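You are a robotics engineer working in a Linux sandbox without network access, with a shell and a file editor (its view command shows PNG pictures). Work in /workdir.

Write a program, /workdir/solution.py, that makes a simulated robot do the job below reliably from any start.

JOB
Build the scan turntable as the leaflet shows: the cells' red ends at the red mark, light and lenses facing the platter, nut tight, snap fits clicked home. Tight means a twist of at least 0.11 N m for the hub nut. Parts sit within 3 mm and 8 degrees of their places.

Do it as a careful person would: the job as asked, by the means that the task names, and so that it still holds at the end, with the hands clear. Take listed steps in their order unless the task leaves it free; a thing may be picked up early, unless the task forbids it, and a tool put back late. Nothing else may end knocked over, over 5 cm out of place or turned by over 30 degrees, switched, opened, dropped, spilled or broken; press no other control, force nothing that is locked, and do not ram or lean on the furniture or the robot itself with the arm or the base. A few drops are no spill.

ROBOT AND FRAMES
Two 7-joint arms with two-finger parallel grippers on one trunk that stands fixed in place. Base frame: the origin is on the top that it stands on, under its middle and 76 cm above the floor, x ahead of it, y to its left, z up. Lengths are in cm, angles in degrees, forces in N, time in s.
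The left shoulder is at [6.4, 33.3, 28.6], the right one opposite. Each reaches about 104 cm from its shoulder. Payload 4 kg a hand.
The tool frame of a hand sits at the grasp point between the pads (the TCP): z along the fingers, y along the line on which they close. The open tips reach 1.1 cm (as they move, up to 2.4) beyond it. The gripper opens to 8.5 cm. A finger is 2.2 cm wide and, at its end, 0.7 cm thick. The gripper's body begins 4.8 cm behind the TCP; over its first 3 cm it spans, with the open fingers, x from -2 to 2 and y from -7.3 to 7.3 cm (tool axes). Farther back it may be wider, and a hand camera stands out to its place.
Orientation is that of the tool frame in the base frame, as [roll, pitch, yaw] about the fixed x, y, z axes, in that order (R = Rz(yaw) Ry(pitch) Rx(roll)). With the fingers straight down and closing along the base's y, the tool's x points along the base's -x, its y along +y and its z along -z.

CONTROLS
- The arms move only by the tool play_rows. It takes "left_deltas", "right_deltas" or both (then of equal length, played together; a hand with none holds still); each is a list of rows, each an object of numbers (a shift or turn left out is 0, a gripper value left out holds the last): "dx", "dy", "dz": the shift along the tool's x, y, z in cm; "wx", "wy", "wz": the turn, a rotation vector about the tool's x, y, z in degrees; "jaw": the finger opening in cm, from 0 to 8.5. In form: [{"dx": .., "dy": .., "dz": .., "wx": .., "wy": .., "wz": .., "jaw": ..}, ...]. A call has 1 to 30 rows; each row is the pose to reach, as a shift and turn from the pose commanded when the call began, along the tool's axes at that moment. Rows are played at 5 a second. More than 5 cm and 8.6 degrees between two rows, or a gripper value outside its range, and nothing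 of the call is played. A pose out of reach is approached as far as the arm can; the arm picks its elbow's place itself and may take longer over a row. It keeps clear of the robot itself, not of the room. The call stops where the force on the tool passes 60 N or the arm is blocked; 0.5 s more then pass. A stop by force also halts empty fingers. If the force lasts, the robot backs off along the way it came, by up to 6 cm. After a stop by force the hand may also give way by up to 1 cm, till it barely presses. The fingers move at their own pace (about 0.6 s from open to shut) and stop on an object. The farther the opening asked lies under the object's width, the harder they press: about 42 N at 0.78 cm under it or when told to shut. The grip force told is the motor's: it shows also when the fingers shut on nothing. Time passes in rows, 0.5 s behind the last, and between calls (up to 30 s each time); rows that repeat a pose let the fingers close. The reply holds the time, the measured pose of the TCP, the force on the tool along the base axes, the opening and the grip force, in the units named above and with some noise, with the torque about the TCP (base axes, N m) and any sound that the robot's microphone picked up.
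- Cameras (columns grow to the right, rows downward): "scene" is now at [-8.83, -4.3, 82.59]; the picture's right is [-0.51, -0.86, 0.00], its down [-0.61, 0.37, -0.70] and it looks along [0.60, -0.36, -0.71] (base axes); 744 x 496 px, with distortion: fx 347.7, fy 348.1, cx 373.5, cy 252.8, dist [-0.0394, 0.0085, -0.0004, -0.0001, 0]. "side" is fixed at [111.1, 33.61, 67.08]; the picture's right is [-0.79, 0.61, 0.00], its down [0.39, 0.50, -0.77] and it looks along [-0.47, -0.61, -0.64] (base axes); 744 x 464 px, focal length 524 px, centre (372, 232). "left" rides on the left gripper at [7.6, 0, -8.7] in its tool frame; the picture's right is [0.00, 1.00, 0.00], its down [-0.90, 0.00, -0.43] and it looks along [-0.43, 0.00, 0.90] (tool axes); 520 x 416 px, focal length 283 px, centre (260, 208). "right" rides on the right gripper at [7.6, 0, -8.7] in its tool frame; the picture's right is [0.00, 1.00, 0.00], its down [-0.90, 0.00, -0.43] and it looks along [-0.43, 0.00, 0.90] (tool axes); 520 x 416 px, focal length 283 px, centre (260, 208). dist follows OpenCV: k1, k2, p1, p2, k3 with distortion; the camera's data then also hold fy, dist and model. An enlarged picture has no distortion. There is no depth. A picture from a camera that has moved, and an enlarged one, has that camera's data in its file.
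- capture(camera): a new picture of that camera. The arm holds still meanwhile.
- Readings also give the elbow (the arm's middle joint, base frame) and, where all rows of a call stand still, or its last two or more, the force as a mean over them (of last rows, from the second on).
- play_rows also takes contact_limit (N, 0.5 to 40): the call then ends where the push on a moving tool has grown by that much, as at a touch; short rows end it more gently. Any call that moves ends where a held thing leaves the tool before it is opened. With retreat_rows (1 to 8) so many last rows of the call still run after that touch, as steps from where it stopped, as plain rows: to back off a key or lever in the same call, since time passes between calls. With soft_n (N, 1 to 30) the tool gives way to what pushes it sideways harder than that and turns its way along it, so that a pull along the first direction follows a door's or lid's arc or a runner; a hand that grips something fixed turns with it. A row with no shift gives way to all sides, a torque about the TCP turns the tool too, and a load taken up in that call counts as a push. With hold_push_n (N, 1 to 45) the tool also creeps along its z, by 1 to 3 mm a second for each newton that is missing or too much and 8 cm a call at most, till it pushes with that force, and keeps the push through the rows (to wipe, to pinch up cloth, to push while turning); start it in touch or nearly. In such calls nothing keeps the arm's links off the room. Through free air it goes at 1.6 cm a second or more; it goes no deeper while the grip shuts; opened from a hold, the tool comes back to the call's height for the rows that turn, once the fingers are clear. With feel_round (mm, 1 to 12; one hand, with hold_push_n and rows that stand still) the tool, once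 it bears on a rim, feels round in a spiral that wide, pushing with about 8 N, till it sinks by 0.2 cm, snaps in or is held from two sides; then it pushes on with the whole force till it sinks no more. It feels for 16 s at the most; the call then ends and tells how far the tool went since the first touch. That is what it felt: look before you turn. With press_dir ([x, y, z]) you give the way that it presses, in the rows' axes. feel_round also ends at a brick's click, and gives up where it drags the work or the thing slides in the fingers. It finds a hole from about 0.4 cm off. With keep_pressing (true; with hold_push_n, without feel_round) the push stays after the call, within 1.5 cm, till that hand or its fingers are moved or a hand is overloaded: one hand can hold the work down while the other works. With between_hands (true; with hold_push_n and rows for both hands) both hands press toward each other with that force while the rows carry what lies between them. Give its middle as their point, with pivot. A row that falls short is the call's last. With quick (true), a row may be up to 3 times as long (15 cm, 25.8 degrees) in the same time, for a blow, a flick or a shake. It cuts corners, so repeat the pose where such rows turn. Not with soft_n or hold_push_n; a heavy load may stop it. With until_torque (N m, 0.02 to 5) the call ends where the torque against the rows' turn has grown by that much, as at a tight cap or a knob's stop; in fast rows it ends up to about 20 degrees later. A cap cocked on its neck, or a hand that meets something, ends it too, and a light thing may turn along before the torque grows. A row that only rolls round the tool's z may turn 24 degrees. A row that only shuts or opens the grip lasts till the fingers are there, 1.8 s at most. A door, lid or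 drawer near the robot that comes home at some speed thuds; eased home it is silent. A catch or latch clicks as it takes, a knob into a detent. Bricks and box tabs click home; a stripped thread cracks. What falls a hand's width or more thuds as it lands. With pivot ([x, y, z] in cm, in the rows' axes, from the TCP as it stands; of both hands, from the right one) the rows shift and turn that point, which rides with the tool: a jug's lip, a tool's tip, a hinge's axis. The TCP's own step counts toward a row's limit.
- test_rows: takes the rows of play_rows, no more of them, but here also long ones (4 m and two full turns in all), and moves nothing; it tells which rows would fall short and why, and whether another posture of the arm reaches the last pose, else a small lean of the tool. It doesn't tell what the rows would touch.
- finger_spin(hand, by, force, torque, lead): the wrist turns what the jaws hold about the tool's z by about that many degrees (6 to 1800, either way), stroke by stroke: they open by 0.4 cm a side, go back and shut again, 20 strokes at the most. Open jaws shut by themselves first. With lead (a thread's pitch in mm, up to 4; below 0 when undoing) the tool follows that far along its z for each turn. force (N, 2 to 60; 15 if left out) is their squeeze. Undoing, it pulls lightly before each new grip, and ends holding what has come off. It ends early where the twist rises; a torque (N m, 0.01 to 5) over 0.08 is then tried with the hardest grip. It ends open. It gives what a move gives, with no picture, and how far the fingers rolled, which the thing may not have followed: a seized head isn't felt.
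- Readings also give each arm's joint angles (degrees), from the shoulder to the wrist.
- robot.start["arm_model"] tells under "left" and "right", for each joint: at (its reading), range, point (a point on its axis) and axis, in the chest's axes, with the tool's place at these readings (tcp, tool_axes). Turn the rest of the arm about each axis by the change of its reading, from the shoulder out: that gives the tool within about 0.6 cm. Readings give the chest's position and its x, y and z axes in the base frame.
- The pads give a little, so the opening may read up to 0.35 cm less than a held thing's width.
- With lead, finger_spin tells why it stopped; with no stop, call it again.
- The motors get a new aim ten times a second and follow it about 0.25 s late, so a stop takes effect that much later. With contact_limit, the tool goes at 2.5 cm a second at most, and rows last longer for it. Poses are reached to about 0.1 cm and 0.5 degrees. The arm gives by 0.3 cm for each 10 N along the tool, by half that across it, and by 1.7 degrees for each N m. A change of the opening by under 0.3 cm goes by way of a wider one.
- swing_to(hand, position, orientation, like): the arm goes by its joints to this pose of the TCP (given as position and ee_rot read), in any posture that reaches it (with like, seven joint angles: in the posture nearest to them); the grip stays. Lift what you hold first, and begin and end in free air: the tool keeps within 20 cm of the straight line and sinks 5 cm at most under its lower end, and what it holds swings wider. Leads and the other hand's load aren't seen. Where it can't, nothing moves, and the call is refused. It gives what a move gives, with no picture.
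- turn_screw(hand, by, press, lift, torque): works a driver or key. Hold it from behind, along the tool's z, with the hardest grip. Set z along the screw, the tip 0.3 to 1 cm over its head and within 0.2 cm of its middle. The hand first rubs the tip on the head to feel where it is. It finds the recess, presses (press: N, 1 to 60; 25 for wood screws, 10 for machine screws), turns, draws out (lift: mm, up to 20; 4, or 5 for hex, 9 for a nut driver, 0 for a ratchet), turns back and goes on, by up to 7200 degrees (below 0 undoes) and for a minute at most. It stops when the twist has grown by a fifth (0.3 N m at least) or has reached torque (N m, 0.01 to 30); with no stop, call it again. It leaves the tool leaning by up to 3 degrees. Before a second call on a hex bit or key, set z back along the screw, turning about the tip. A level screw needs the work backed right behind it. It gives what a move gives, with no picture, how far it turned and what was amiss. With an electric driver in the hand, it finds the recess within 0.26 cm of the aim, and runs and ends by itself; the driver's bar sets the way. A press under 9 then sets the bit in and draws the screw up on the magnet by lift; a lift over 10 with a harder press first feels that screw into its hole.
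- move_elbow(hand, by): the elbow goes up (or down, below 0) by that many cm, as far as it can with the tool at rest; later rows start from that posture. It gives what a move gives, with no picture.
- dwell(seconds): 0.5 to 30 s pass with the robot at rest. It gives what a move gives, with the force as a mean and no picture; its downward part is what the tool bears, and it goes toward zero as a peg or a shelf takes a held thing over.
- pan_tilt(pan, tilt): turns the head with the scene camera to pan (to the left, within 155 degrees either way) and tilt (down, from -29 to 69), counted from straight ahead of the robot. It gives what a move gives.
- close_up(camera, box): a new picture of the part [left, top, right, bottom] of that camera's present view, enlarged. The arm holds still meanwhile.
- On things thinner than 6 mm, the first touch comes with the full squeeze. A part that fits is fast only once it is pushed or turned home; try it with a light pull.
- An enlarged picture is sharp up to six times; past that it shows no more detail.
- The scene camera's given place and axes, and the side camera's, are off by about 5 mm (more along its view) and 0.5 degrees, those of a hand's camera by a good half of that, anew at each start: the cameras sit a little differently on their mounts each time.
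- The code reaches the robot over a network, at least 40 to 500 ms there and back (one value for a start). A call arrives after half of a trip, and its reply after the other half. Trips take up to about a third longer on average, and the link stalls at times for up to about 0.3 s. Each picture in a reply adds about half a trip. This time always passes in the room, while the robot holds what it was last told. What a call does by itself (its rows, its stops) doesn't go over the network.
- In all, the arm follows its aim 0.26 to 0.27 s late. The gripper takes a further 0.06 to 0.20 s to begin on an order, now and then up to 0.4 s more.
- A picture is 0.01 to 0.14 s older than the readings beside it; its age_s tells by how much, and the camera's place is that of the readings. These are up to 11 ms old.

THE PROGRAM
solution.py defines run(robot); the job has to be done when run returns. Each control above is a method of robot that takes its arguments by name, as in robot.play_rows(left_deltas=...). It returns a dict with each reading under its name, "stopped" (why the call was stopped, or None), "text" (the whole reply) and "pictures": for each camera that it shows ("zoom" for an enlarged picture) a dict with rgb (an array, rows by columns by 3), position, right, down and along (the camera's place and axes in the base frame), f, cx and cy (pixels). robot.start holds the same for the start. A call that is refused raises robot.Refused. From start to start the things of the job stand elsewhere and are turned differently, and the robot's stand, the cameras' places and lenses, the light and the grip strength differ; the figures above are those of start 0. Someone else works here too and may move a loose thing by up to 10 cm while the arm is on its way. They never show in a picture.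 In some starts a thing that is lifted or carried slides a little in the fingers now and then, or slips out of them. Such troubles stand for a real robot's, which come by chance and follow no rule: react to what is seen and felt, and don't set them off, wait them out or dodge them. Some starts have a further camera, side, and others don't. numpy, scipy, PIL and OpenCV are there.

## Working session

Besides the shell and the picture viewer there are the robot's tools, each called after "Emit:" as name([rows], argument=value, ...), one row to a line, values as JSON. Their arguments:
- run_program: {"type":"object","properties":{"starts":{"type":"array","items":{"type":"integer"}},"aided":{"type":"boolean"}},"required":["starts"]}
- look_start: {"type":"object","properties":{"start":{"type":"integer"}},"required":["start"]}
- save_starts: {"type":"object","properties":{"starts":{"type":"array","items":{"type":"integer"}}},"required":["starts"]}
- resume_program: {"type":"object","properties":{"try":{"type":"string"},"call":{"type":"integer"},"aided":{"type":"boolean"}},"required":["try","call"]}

Start 0 reads:
t: 0.0
left_position: [37.33, -4.61, 32.84]
left_ee_rot: [180.0, 0.0, 180.0]
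left_force: [-0.5, 0.0, 0.9]
left_wrist_torque: [0.04, 0.02, -0.02]
left_gripper_width: 8.53
left_finger_force: 0.0
left_joint angles: [54.2, 24.7, 7.0, 70.8, -3.0, 84.6, 132.4]
left_elbow: [16.81, 18.79, 67.02]
right_position: [51.88, -56.82, 25.52]
right_ee_rot: [180.0, 0.1, -180.0]
right_force: [0.4, 0.0, 0.9]
right_wrist_torque: [-0.01, -0.04, 0.03]
right_gripper_width: 8.53
right_finger_force: 0.1
right_joint angles: [-7.7, 32.8, 34.7, 75.8, -18.4, 76.9, -137.8]
right_elbow: [28.68, -36.86, 63.84]
chest position: [0.01, -0.0, 28.57]
chest axes: [[1.0, 0.0, 0.0], [0.0, 1.0, 0.0], [0.0, 0.0, 1.0]]
head pan, tilt: [-31.0, 45.3]
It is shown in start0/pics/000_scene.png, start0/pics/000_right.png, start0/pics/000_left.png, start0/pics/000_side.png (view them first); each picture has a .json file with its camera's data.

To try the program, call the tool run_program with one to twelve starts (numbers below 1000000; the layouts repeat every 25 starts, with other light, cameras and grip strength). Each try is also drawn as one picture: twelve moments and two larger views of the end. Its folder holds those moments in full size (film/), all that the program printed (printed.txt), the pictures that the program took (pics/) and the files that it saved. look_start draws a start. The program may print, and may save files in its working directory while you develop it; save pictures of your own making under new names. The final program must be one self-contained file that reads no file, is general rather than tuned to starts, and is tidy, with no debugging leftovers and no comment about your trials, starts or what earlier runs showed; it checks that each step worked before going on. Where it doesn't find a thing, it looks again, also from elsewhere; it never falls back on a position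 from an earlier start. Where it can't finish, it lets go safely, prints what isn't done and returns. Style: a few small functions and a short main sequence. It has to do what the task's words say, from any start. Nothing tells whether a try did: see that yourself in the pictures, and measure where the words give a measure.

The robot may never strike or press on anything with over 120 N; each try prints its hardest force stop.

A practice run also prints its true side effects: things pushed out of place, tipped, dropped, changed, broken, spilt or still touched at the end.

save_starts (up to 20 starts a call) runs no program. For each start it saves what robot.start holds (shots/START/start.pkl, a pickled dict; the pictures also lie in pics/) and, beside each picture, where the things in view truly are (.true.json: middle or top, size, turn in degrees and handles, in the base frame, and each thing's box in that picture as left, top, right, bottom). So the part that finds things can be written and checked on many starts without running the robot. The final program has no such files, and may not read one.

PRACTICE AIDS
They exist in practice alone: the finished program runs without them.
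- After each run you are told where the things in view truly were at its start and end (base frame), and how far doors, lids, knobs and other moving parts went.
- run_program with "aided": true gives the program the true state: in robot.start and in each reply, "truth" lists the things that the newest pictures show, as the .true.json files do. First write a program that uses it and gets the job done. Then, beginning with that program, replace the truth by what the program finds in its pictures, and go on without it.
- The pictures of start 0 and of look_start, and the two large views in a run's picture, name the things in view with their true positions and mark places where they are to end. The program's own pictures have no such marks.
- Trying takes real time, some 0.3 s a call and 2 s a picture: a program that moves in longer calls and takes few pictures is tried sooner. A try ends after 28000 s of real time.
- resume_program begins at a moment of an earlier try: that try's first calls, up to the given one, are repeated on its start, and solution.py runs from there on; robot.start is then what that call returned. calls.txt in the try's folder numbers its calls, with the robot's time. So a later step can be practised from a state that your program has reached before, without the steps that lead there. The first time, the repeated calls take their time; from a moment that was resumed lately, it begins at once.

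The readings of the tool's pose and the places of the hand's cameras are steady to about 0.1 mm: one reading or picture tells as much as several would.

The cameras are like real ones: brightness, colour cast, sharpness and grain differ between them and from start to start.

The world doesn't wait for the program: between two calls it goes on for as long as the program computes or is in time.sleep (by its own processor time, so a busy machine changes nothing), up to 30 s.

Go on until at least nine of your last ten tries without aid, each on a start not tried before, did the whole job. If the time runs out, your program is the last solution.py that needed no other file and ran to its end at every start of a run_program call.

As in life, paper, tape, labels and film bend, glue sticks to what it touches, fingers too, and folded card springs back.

```bash
cd /workdir; ls -laR . | head -60; cat start0/pics/*.json; nproc; free -g
```

```text
.:
total 16
drwxr-xr-x  4 agent agent 4096 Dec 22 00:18 .
drwxr-xr-x 22 root  root  4096 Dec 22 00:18 ..
drwxr-xr-x  2 agent agent 4096 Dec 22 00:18 pics
drwxr-xr-x  3 agent agent 4096 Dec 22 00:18 start0

./pics:
total 8
drwxr-xr-x 2 agent agent 4096 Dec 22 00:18 .
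drwxr-xr-x 4 agent agent 4096 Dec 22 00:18 ..

./start0:
total 12
drwxr-xr-x 3 agent agent 4096 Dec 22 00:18 .
drwxr-xr-x 4 agent agent 4096 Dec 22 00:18 ..
drwxr-xr-x 2 agent agent 4096 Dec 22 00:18 pics

./start0/pics:
total 1648
drwxr-xr-x 2 agent agent   4096 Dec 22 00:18 .
drwxr-xr-x 3 agent agent   4096 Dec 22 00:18 ..
-rw-r--r-- 1 agent agent    193 Jan  1  1970 000_left.json
-rw-r--r-- 1 agent agent 359249 Jan  1  1970 000_left.png
-rw-r--r-- 1 agent agent    191 Jan  1  1970 000_right.json
-rw-r--r-- 1 agent agent 270262 Jan  1  1970 000_right.png
-rw-r--r-- 1 agent agent    273 Jan  1  1970 000_scene.json
-rw-r--r-- 1 agent agent 513856 Jan  1  1970 000_scene.png
-rw-r--r-- 1 agent agent    194 Jan  1  1970 000_side.json
-rw-r--r-- 1 agent agent 513250 Jan  1  1970 000_side.png
{"position": [29.77, -4.58, 41.58], "right": [0.001, 1.0, -0.0009], "down": [0.9029, -0.0005, 0.4299], "along": [0.4299, -0.0012, -0.9029], "f": 283.0, "cx": 260.0, "cy": 208.0, "age_s": 0.044}{"position": [44.21, -56.71, 34.12], "right": [0.0007, 1.0, -0.0008], "down": [0.9024, -0.0004, 0.431], "along": [0.431, -0.001, -0.9024], "f": 283.0, "cx": 260.0, "cy": 208.0, "age_s": 0.05}{"position": [-8.83, -4.3, 82.59], "right": [-0.5147, -0.8574, 0.0], "down": [-0.6097, 0.366, -0.703], "along": [0.6028, -0.3618, -0.7112], "f": 347.7, "cx": 373.5, "cy": 252.8, "fy": 348.1, "dist": [-0.0394, 0.0085, -0.0004, -0.0001, 0], "model": "radial", "age_s": 0.053}{"position": [111.1, 33.61, 67.08], "right": [-0.7921, 0.6103, 0.0], "down": [0.3887, 0.5045, -0.771], "along": [-0.4706, -0.6107, -0.6368], "f": 524.3, "cx": 372.0, "cy": 232.0, "age_s": 0.031}2
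               total        used        free      shared  buff/cache   available
Mem:               3           0           3           0           0           3
Swap:              0           0           0
```

View /workdir/start0/pics/000_scene.png

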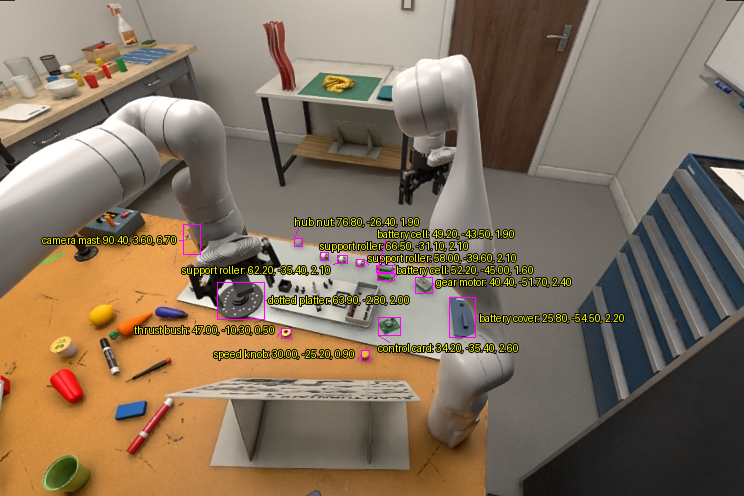

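View /workdir/start0/pics/000_right.png

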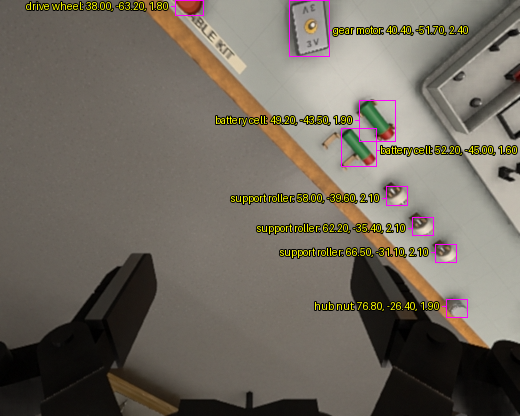

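View /workdir/start0/pics/000_left.png

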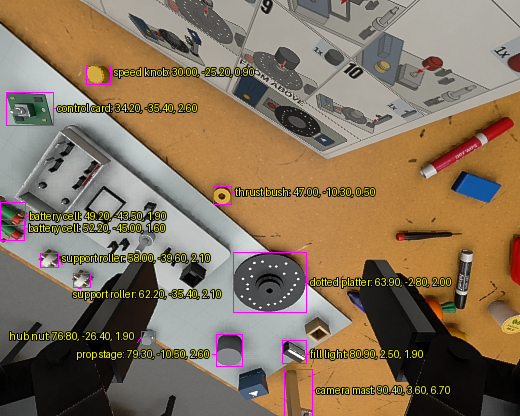

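View /workdir/start0/pics/000_side.png

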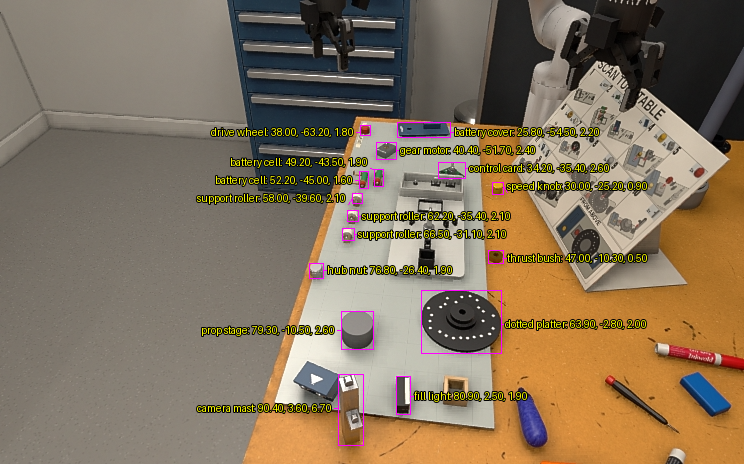

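Emit:
save_starts(starts=[0,1,2,3,4,5,6,7,8,9,10,11,12])

```text
shots/0: start.pkl, pics/000_scene.true.json, pics/000_right.true.json, pics/000_left.true.json, pics/000_side.true.json
shots/1: start.pkl, pics/000_scene.true.json, pics/000_right.true.json, pics/000_left.true.json, pics/000_side.true.json
shots/2: start.pkl, pics/000_scene.true.json, pics/000_right.true.json, pics/000_left.true.json, pics/000_side.true.json
shots/3: start.pkl, pics/000_scene.true.json, pics/000_right.true.json, pics/000_left.true.json, pics/000_side.true.json
shots/4: start.pkl, pics/000_scene.true.json, pics/000_right.true.json, pics/000_left.true.json, pics/000_side.true.json
shots/5: start.pkl, pics/000_scene.true.json, pics/000_right.true.json, pics/000_left.true.json, pics/000_side.true.json
shots/6: start.pkl, pics/000_scene.true.json, pics/000_right.true.json, pics/000_left.true.json, pics/000_side.true.json
shots/7: start.pkl, pics/000_scene.true.json, pics/000_right.true.json, pics/000_left.true.json, pics/000_side.true.json
shots/8: start.pkl, pics/000_scene.true.json, pics/000_right.true.json, pics/000_left.true.json, pics/000_side.true.json
shots/9: start.pkl, pics/000_scene.true.json, pics/000_right.true.json, pics/000_left.true.json, pics/000_side.true.json
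shots/10: start.pkl, pics/000_scene.true.json, pics/000_right.true.json, pics/000_left.true.json, pics/000_side.true.json
shots/11: start.pkl, pics/000_scene.true.json, pics/000_right.true.json, pics/000_left.true.json, pics/000_side.true.json
shots/12: start.pkl, pics/000_scene.true.json, pics/000_right.true.json, pics/000_left.true.json, pics/000_side.true.json
```

Emit:
look_start(start=1)

```text
t: 0.0
left_position: [37.34, -4.48, 33.51]
left_ee_rot: [-180.0, 0.0, -180.0]
left_force: [-0.1, 0.1, 0.0]
left_wrist_torque: [-0.02, 0.0, -0.03]
left_gripper_width: 8.53
left_finger_force: 0.1
left_joint angles: [50.8, 24.6, 1.4, 69.8, -0.6, 85.7, 130.6]
left_elbow: [17.69, 20.01, 66.51]
right_position: [49.97, -53.52, 25.8]
right_ee_rot: [180.0, 0.0, 180.0]
right_force: [0.6, 1.3, -0.1]
right_wrist_torque: [-0.01, 0.0, -0.03]
right_gripper_width: 8.5
right_finger_force: 0.0
right_joint angles: [-0.8, 29.1, 39.2, 82.6, -18.6, 74.9, -138.7]
right_elbow: [26.79, -33.78, 65.26]
chest position: [0.01, -0.0, 28.58]
chest axes: [[1.0, 0.0, 0.0], [0.0, 1.0, 0.0], [0.0, 0.0, 1.0]]
head pan, tilt: [-13.9, 51.8]
pictures: runs/002_start1/pics/000_scene.png, runs/002_start1/pics/000_right.png, runs/002_start1/pics/000_left.png, runs/002_start1/pics/000_side.png
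```

```bash
cd /workdir; ls shots/0 shots/0/pics; cat shots/0/pics/000_side.true.json; echo; cat shots/0/pics/000_scene.true.json | head -50; python3 -c "
import pickle
d=pickle.load(open('shots/0/start.pkl','rb'))
for k,v in d.items():
    if k!='pictures': print(k, v)
    else: print({c:{kk:(vv.shape if hasattr(vv,'shape') else vv) for kk,vv in p.items()} for c,p in v.items()})
"; python3 -V; pip list 2>/dev/null
```

```text
shots/0:
pics
start.pkl

shots/0/pics:
000_left.json
000_left.png
000_left.true.json
000_right.json
000_right.png
000_right.true.json
000_scene.json
000_scene.png
000_scene.true.json
000_side.json
000_side.png
000_side.true.json
{"time_s": 0.0, "things": [{"name": "control card", "centre": [34.2, -35.4, 2.6], "size": [5.0, 4.0, 3.3], "yaw": -93.0, "tilt": 0, "foot_top_z": [0.9, 4.2], "box": [438, 162, 465, 178]}, {"name": "support roller", "centre": [58.0, -39.6, 2.1], "size": [2.8, 2.2, 2.2], "yaw": 45.0, "tilt": 11, "foot_top_z": [0.9, 3.4], "box": [352, 193, 362, 203]}, {"name": "support roller", "centre": [62.2, -35.4, 2.1], "size": [2.8, 2.2, 2.2], "yaw": 45.0, "tilt": 11, "foot_top_z": [0.9, 3.4], "box": [347, 210, 358, 221]}, {"name": "support roller", "centre": [66.5, -31.1, 2.1], "size": [2.8, 2.2, 2.2], "yaw": 45.0, "tilt": 11, "foot_top_z": [0.9, 3.4], "box": [342, 228, 354, 240]}, {"name": "thrust bush", "centre": [47.0, -10.3, 0.5], "size": [2.6, 2.6, 1.0], "yaw": 147.0, "tilt": 0, "foot_top_z": [0.0, 1.0], "box": [488, 250, 503, 263]}, {"name": "dotted platter", "centre": [63.9, -2.8, 2.0], "size": [13.0, 13.0, 2.2], "yaw": -136.0, "tilt": 0, "foot_top_z": [0.9, 3.1], "box": [421, 290, 501, 353]}, {"name": "gear motor", "centre": [40.4, -51.7, 2.4], "size": [3.2, 4.4, 3.0], "yaw": 103.0, "tilt": 0, "foot_top_z": [0.9, 3.9], "box": [376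, 142, 396, 159]}, {"name": "drive wheel", "centre": [38.0, -63.2, 1.8], "size": [2.4, 2.4, 1.7], "yaw": 34.0, "tilt": 0, "foot_top_z": [0.9, 2.6], "box": [360, 125, 370, 135]}, {"name": "battery cell", "centre": [52.2, -45.0, 1.6], "size": [5.0, 1.4, 1.4], "yaw": 45.0, "tilt": 0, "foot_top_z": [0.9, 2.3], "box": [359, 171, 368, 188]}, {"name": "battery cell", "centre": [49.2, -43.5, 1.9], "size": [5.0, 1.4, 1.4], "yaw": 45.0, "tilt": 11, "foot_top_z": [1.1, 2.7], "box": [374, 169, 383, 186]}, {"name": "battery cover", "centre": [25.8, -54.5, 2.2], "size": [6.4, 13.0, 2.5], "yaw": 56.0, "tilt": 0, "foot_top_z": [0.9, 3.4], "box": [397, 122, 450, 137]}, {"name": "speed knob", "centre": [30.0, -25.2, 0.9], "size": [2.2, 2.2, 1.8], "yaw": 80.0, "tilt": 0, "foot_top_z": [0.0, 1.8], "box": [492, 182, 503, 194]}, {"name": "hub nut", "centre": [76.8, -26.4, 1.9], "size": [2.4, 2.4, 1.9], "yaw": 152.0, "tilt": 0, "foot_top_z": [0.9, 2.8], "box": [309, 263, 323, 278]}, {"name": "prop stage", "centre": [79.3, -10.5, 2.6], "size": [5.0, 5.0, 3.4], "yaw": -36.0, "tilt": 0, "foot_top_z": [0.9, 4.3], "box": [341, 311, 373, 349]}, {"name": "camera mast", "centre": [90.4, 3.6, 6.7], "size": [4.6, 2.0, 13.4], "yaw": -110.0, "tilt": 0, "foot_top_z": [0.0, 13.4], "box": [338, 374, 363, 445]}, {"name": "fill light", "centre": [80.9, 2.5, 1.9], "size": [1.9, 4.8, 2.0], "yaw": -39.0, "tilt": 0, "foot_top_z": [0.9, 2.9], "box": [396, 376, 410, 414]}]}
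{"time_s": 0.0, "things": [{"name": "control card", "centre": [34.2, -35.4, 2.6], "size": [5.0, 4.0, 3.3], "yaw": -93.0, "tilt": 0, "foot_top_z": [0.9, 4.2], "box": [378, 317, 400, 335]}, {"name": "support roller", "centre": [58.0, -39.6, 2.1], "size": [2.8, 2.2, 2.2], "yaw": 45.0, "tilt": 11, "foot_top_z": [0.9, 3.4], "box": [356, 259, 364, 266]}, {"name": "support roller", "centre": [62.2, -35.4, 2.1], "size": [2.8, 2.2, 2.2], "yaw": 45.0, "tilt": 11, "foot_top_z": [0.9, 3.4], "box": [337, 255, 347, 263]}, {"name": "support roller", "centre": [66.5, -31.1, 2.1], "size": [2.8, 2.2, 2.2], "yaw": 45.0, "tilt": 11, "foot_top_z": [0.9, 3.4], "box": [320, 252, 328, 260]}, {"name": "thrust bush", "centre": [47.0, -10.3, 0.5], "size": [2.6, 2.6, 1.0], "yaw": 147.0, "tilt": 0, "foot_top_z": [0.0, 1.0], "box": [281, 328, 291, 338]}, {"name": "dotted platter", "centre": [63.9, -2.8, 2.0], "size": [13.0, 13.0, 2.2], "yaw": -136.0, "tilt": 0, "foot_top_z": [0.9, 3.1], "box": [217, 282, 264, 319]}, {"name": "gear motor", "centre": [40.4, -51.7, 2.4], "size": [3.2, 4.4, 3.0], "yaw": 103.0, "tilt": 0, "foot_top_z": [0.9, 3.9], "box": [415, 277, 432, 293]}, {"name": "drive wheel", "centre": [38.0, -63.2, 1.8], "size": [2.4, 2.4, 1.7], "yaw": 34.0, "tilt": 0, "foot_top_z": [0.9, 2.6]}, {"name": "battery cell", "centre": [52.2, -45.0, 1.6], "size": [5.0, 1.4, 1.4], "yaw": 45.0, "tilt": 0, "foot_top_z": [0.9, 2.3], "box": [376, 265, 392, 272]}, {"name": "battery cell", "centre": [49.2, -43.5, 1.9], "size": [5.0, 1.4, 1.4], "yaw": 45.0, "tilt": 11, "foot_top_z": [1.1, 2.7], "box": [377, 273, 394, 280]}, {"name": "battery cover", "centre": [25.8, -54.5, 2.2], "size": [6.4, 13.0, 2.5], "yaw": 56.0, "tilt": 0, "foot_top_z": [0.9, 3.4], "box": [449, 297, 475, 337]}, {"name": "speed knob", "centre":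 [30.0, -25.2, 0.9], "size": [2.2, 2.2, 1.8], "yaw": 80.0, "tilt": 0, "foot_top_z": [0.0, 1.8], "box": [361, 350, 369, 361]}, {"name": "hub nut", "centre": [76.8, -26.4, 1.9], "size": [2.4, 2.4, 1.9], "yaw": 152.0, "tilt": 0, "foot_top_z": [0.9, 2.8], "box": [294, 238, 302, 246]}, {"name": "prop stage", "centre": [79.3, -10.5, 2.6], "size": [5.0, 5.0, 3.4], "yaw": -36.0, "tilt": 0, "foot_top_z": [0.9, 4.3]}, {"name": "camera mast", "centre": [90.4, 3.6, 6.7], "size": [4.6, 2.0, 13.4], "yaw": -110.0, "tilt": 0, "foot_top_z": [0.0, 13.4], "box": [183, 224, 200, 254]}, {"name": "fill light", "centre": [80.9, 2.5, 1.9], "size": [1.9, 4.8, 2.0], "yaw": -39.0, "tilt": 0, "foot_top_z": [0.9, 2.9]}]}stopped None
text t: 0.0
left_position: [37.33, -4.61, 32.84]
left_ee_rot: [180.0, 0.0, 180.0]
left_force: [-0.5, 0.0, 0.9]
left_wrist_torque: [0.04, 0.02, -0.02]
left_gripper_width: 8.53
left_finger_force: 0.0
left_joint angles: [54.2, 24.7, 7.0, 70.8, -3.0, 84.6, 132.4]
left_elbow: [16.81, 18.79, 67.02]
right_position: [51.88, -56.82, 25.52]
right_ee_rot: [180.0, 0.1, -180.0]
right_force: [0.4, 0.0, 0.9]
right_wrist_torque: [-0.01, -0.04, 0.03]
right_gripper_width: 8.53
right_finger_force: 0.1
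right_joint angles: [-7.7, 32.8, 34.7, 75.8, -18.4, 76.9, -137.8]
right_elbow: [28.68, -36.86, 63.84]
chest position: [0.01, -0.0, 28.57]
chest axes: [[1.0, 0.0, 0.0], [0.0, 1.0, 0.0], [0.0, 0.0, 1.0]]
head pan, tilt: [-31.0, 45.3]
t 0.0
left_position [37.33, -4.61, 32.84]
left_ee_rot [180.0, 0.0, 180.0]
left_force [-0.5, 0.0, 0.9]
left_wrist_torque [0.04, 0.02, -0.02]
left_gripper_width 8.53
left_finger_force 0.0
left_joint angles [54.2, 24.7, 7.0, 70.8, -3.0, 84.6, 132.4]
left_elbow [16.81, 18.79, 67.02]
right_position [51.88, -56.82, 25.52]
right_ee_rot [180.0, 0.1, -180.0]
right_force [0.4, 0.0, 0.9]
right_wrist_torque [-0.01, -0.04, 0.03]
right_gripper_width 8.53
right_finger_force 0.1
right_joint angles [-7.7, 32.8, 34.7, 75.8, -18.4, 76.9, -137.8]
right_elbow [28.68, -36.86, 63.84]
chest position [0.01, -0.0, 28.57]
chest axes [[1.0, 0.0, 0.0], [0.0, 1.0, 0.0], [0.0, 0.0, 1.0]]
head pan, tilt [-31.0, 45.3]
{'scene': {'position': (3,), 'right': (3,), 'down': (3,), 'along': (3,), 'f': 347.7, 'cx': 373.5, 'cy': 252.8, 'fy': 348.1, 'dist': (5,), 'model': 'radial', 'age_s': 0.053, 'rgb': (496, 744, 3)}, 'right': {'position': (3,), 'right': (3,), 'down': (3,), 'along': (3,), 'f': 283.0, 'cx': 260.0, 'cy': 208.0, 'age_s': 0.05, 'rgb': (416, 520, 3)}, 'left': {'position': (3,), 'right': (3,), 'down': (3,), 'along': (3,), 'f': 283.0, 'cx': 260.0, 'cy': 208.0, 'age_s': 0.044, 'rgb': (416, 520, 3)}, 'side': {'position': (3,), 'right': (3,), 'down': (3,), 'along': (3,), 'f': 524.3, 'cx': 372.0, 'cy': 232.0, 'age_s': 0.031, 'rgb': (464, 744, 3)}}
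arm_model {'left': {'at': [54.24, 24.69, 6.96, 70.83, -2.95, 84.62, 132.37], 'range': [[-175.0, 175.0], [-126.0, 126.0], [-175.0, 175.0], [2.0, 145.0], [-175.0, 175.0], [-117.0, 117.0], [-175.0, 175.0]], 'point': [[6.0, 33.0, -12.83], [6.44, 33.31, 0.0], [12.09, 26.55, 19.12], [16.75, 18.99, 38.2], [30.26, 3.23, 36.22], [37.36, -4.57, 35.23], [37.34, -4.59, 18.49]], 'axis': [[0.0, 0.0, -1.0], [0.8115, 0.5843, 0.0], [0.2441, -0.339, 0.9085], [0.7412, 0.6694, 0.0507], [0.6709, -0.7357, -0.0934], [0.7389, 0.6738, -0.0006], [-0.0002, -0.0007, -1.0]], 'slides': [False, False, False, False, False, False, False], 'tcp': [37.34, -4.61, 4.28], 'tool_axes': [[-1.0, 0.0001, 0.0002], [0.0001, 1.0, -0.0007], [-0.0002, -0.0007, -1.0]]}, 'right': {'at': [-7.7, 32.77, 34.66, 75.85, -18.43, 76.86, -137.81], 'range': [[-175.0, 175.0], [-126.0, 126.0], [-175.0, 175.0], [2.0, 145.0], [-175.0, 175.0], [-117.0, 117.0], [-175.0, 175.0]], 'point': [[6.0, -33.0, -12.83], [5.93, -33.53, 0.0], [17.13, -35.69, 17.69], [28.79, -36.74, 35.19], [44.2, -49.89, 30.28], [51.86, -56.8, 27.88], [51.89, -56.8, 11.13]], 'axis': [[0.0, 0.0, 1.0], [0.1339, 0.991, 0.0], [-0.5364, 0.0725, -0.8408], [0.584, 0.7511, -0.3079], [-0.7219, 0.654, 0.2262], [0.6714, 0.7411, 0.0002], [-0.001, 0.0007, 1.0]], 'slides': [False, False, False, False, False, False, False], 'tcp': [51.9, -56.81, -3.07], 'tool_axes': [[-1.0, -0.0003, -0.001], [-0.0003, 1.0, -0.0007], [0.001, -0.0007, -1.0]]}}
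Python 3.13.15
```

View /workdir/runs/002_start1/pics/000_scene.png

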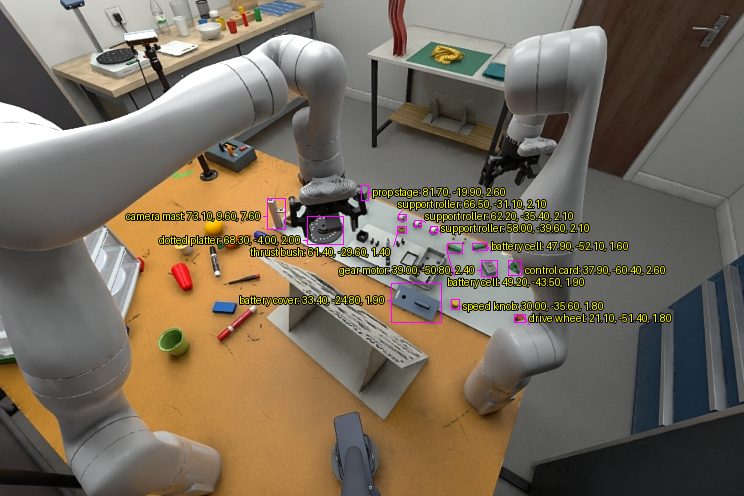

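View /workdir/runs/002_start1/pics/000_side.png

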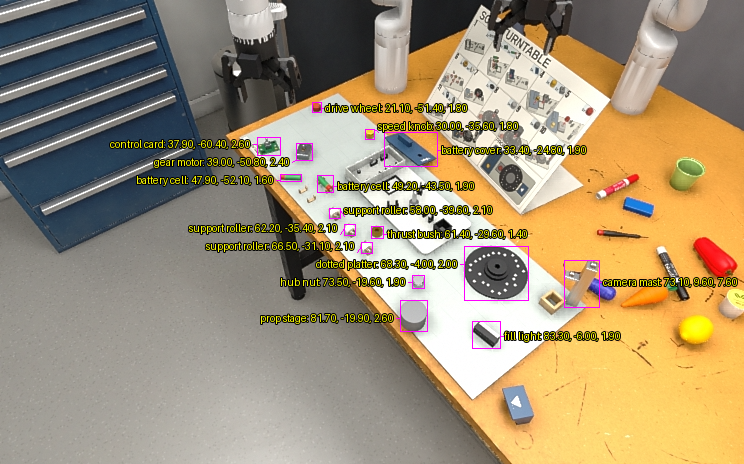

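Emit:
save_starts(starts=[13,14,15,16,17,18,19,20,21,22,23,24])

```text
shots/13: start.pkl, pics/000_scene.true.json, pics/000_right.true.json, pics/000_left.true.json, pics/000_side.true.json
shots/14: start.pkl, pics/000_scene.true.json, pics/000_right.true.json, pics/000_left.true.json, pics/000_side.true.json
shots/15: start.pkl, pics/000_scene.true.json, pics/000_right.true.json, pics/000_left.true.json, pics/000_side.true.json
shots/16: start.pkl, pics/000_scene.true.json, pics/000_right.true.json, pics/000_left.true.json, pics/000_side.true.json
shots/17: start.pkl, pics/000_scene.true.json, pics/000_right.true.json, pics/000_left.true.json, pics/000_side.true.json
shots/18: start.pkl, pics/000_scene.true.json, pics/000_right.true.json, pics/000_left.true.json, pics/000_side.true.json
shots/19: start.pkl, pics/000_scene.true.json, pics/000_right.true.json, pics/000_left.true.json, pics/000_side.true.json
shots/20: start.pkl, pics/000_scene.true.json, pics/000_right.true.json, pics/000_left.true.json, pics/000_side.true.json
shots/21: start.pkl, pics/000_scene.true.json, pics/000_right.true.json, pics/000_left.true.json, pics/000_side.true.json
shots/22: start.pkl, pics/000_scene.true.json, pics/000_right.true.json, pics/000_left.true.json, pics/000_side.true.json
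shots/23: start.pkl, pics/000_scene.true.json, pics/000_right.true.json, pics/000_left.true.json, pics/000_side.true.json
shots/24: start.pkl, pics/000_scene.true.json, pics/000_right.true.json, pics/000_left.true.json, pics/000_side.true.json
```

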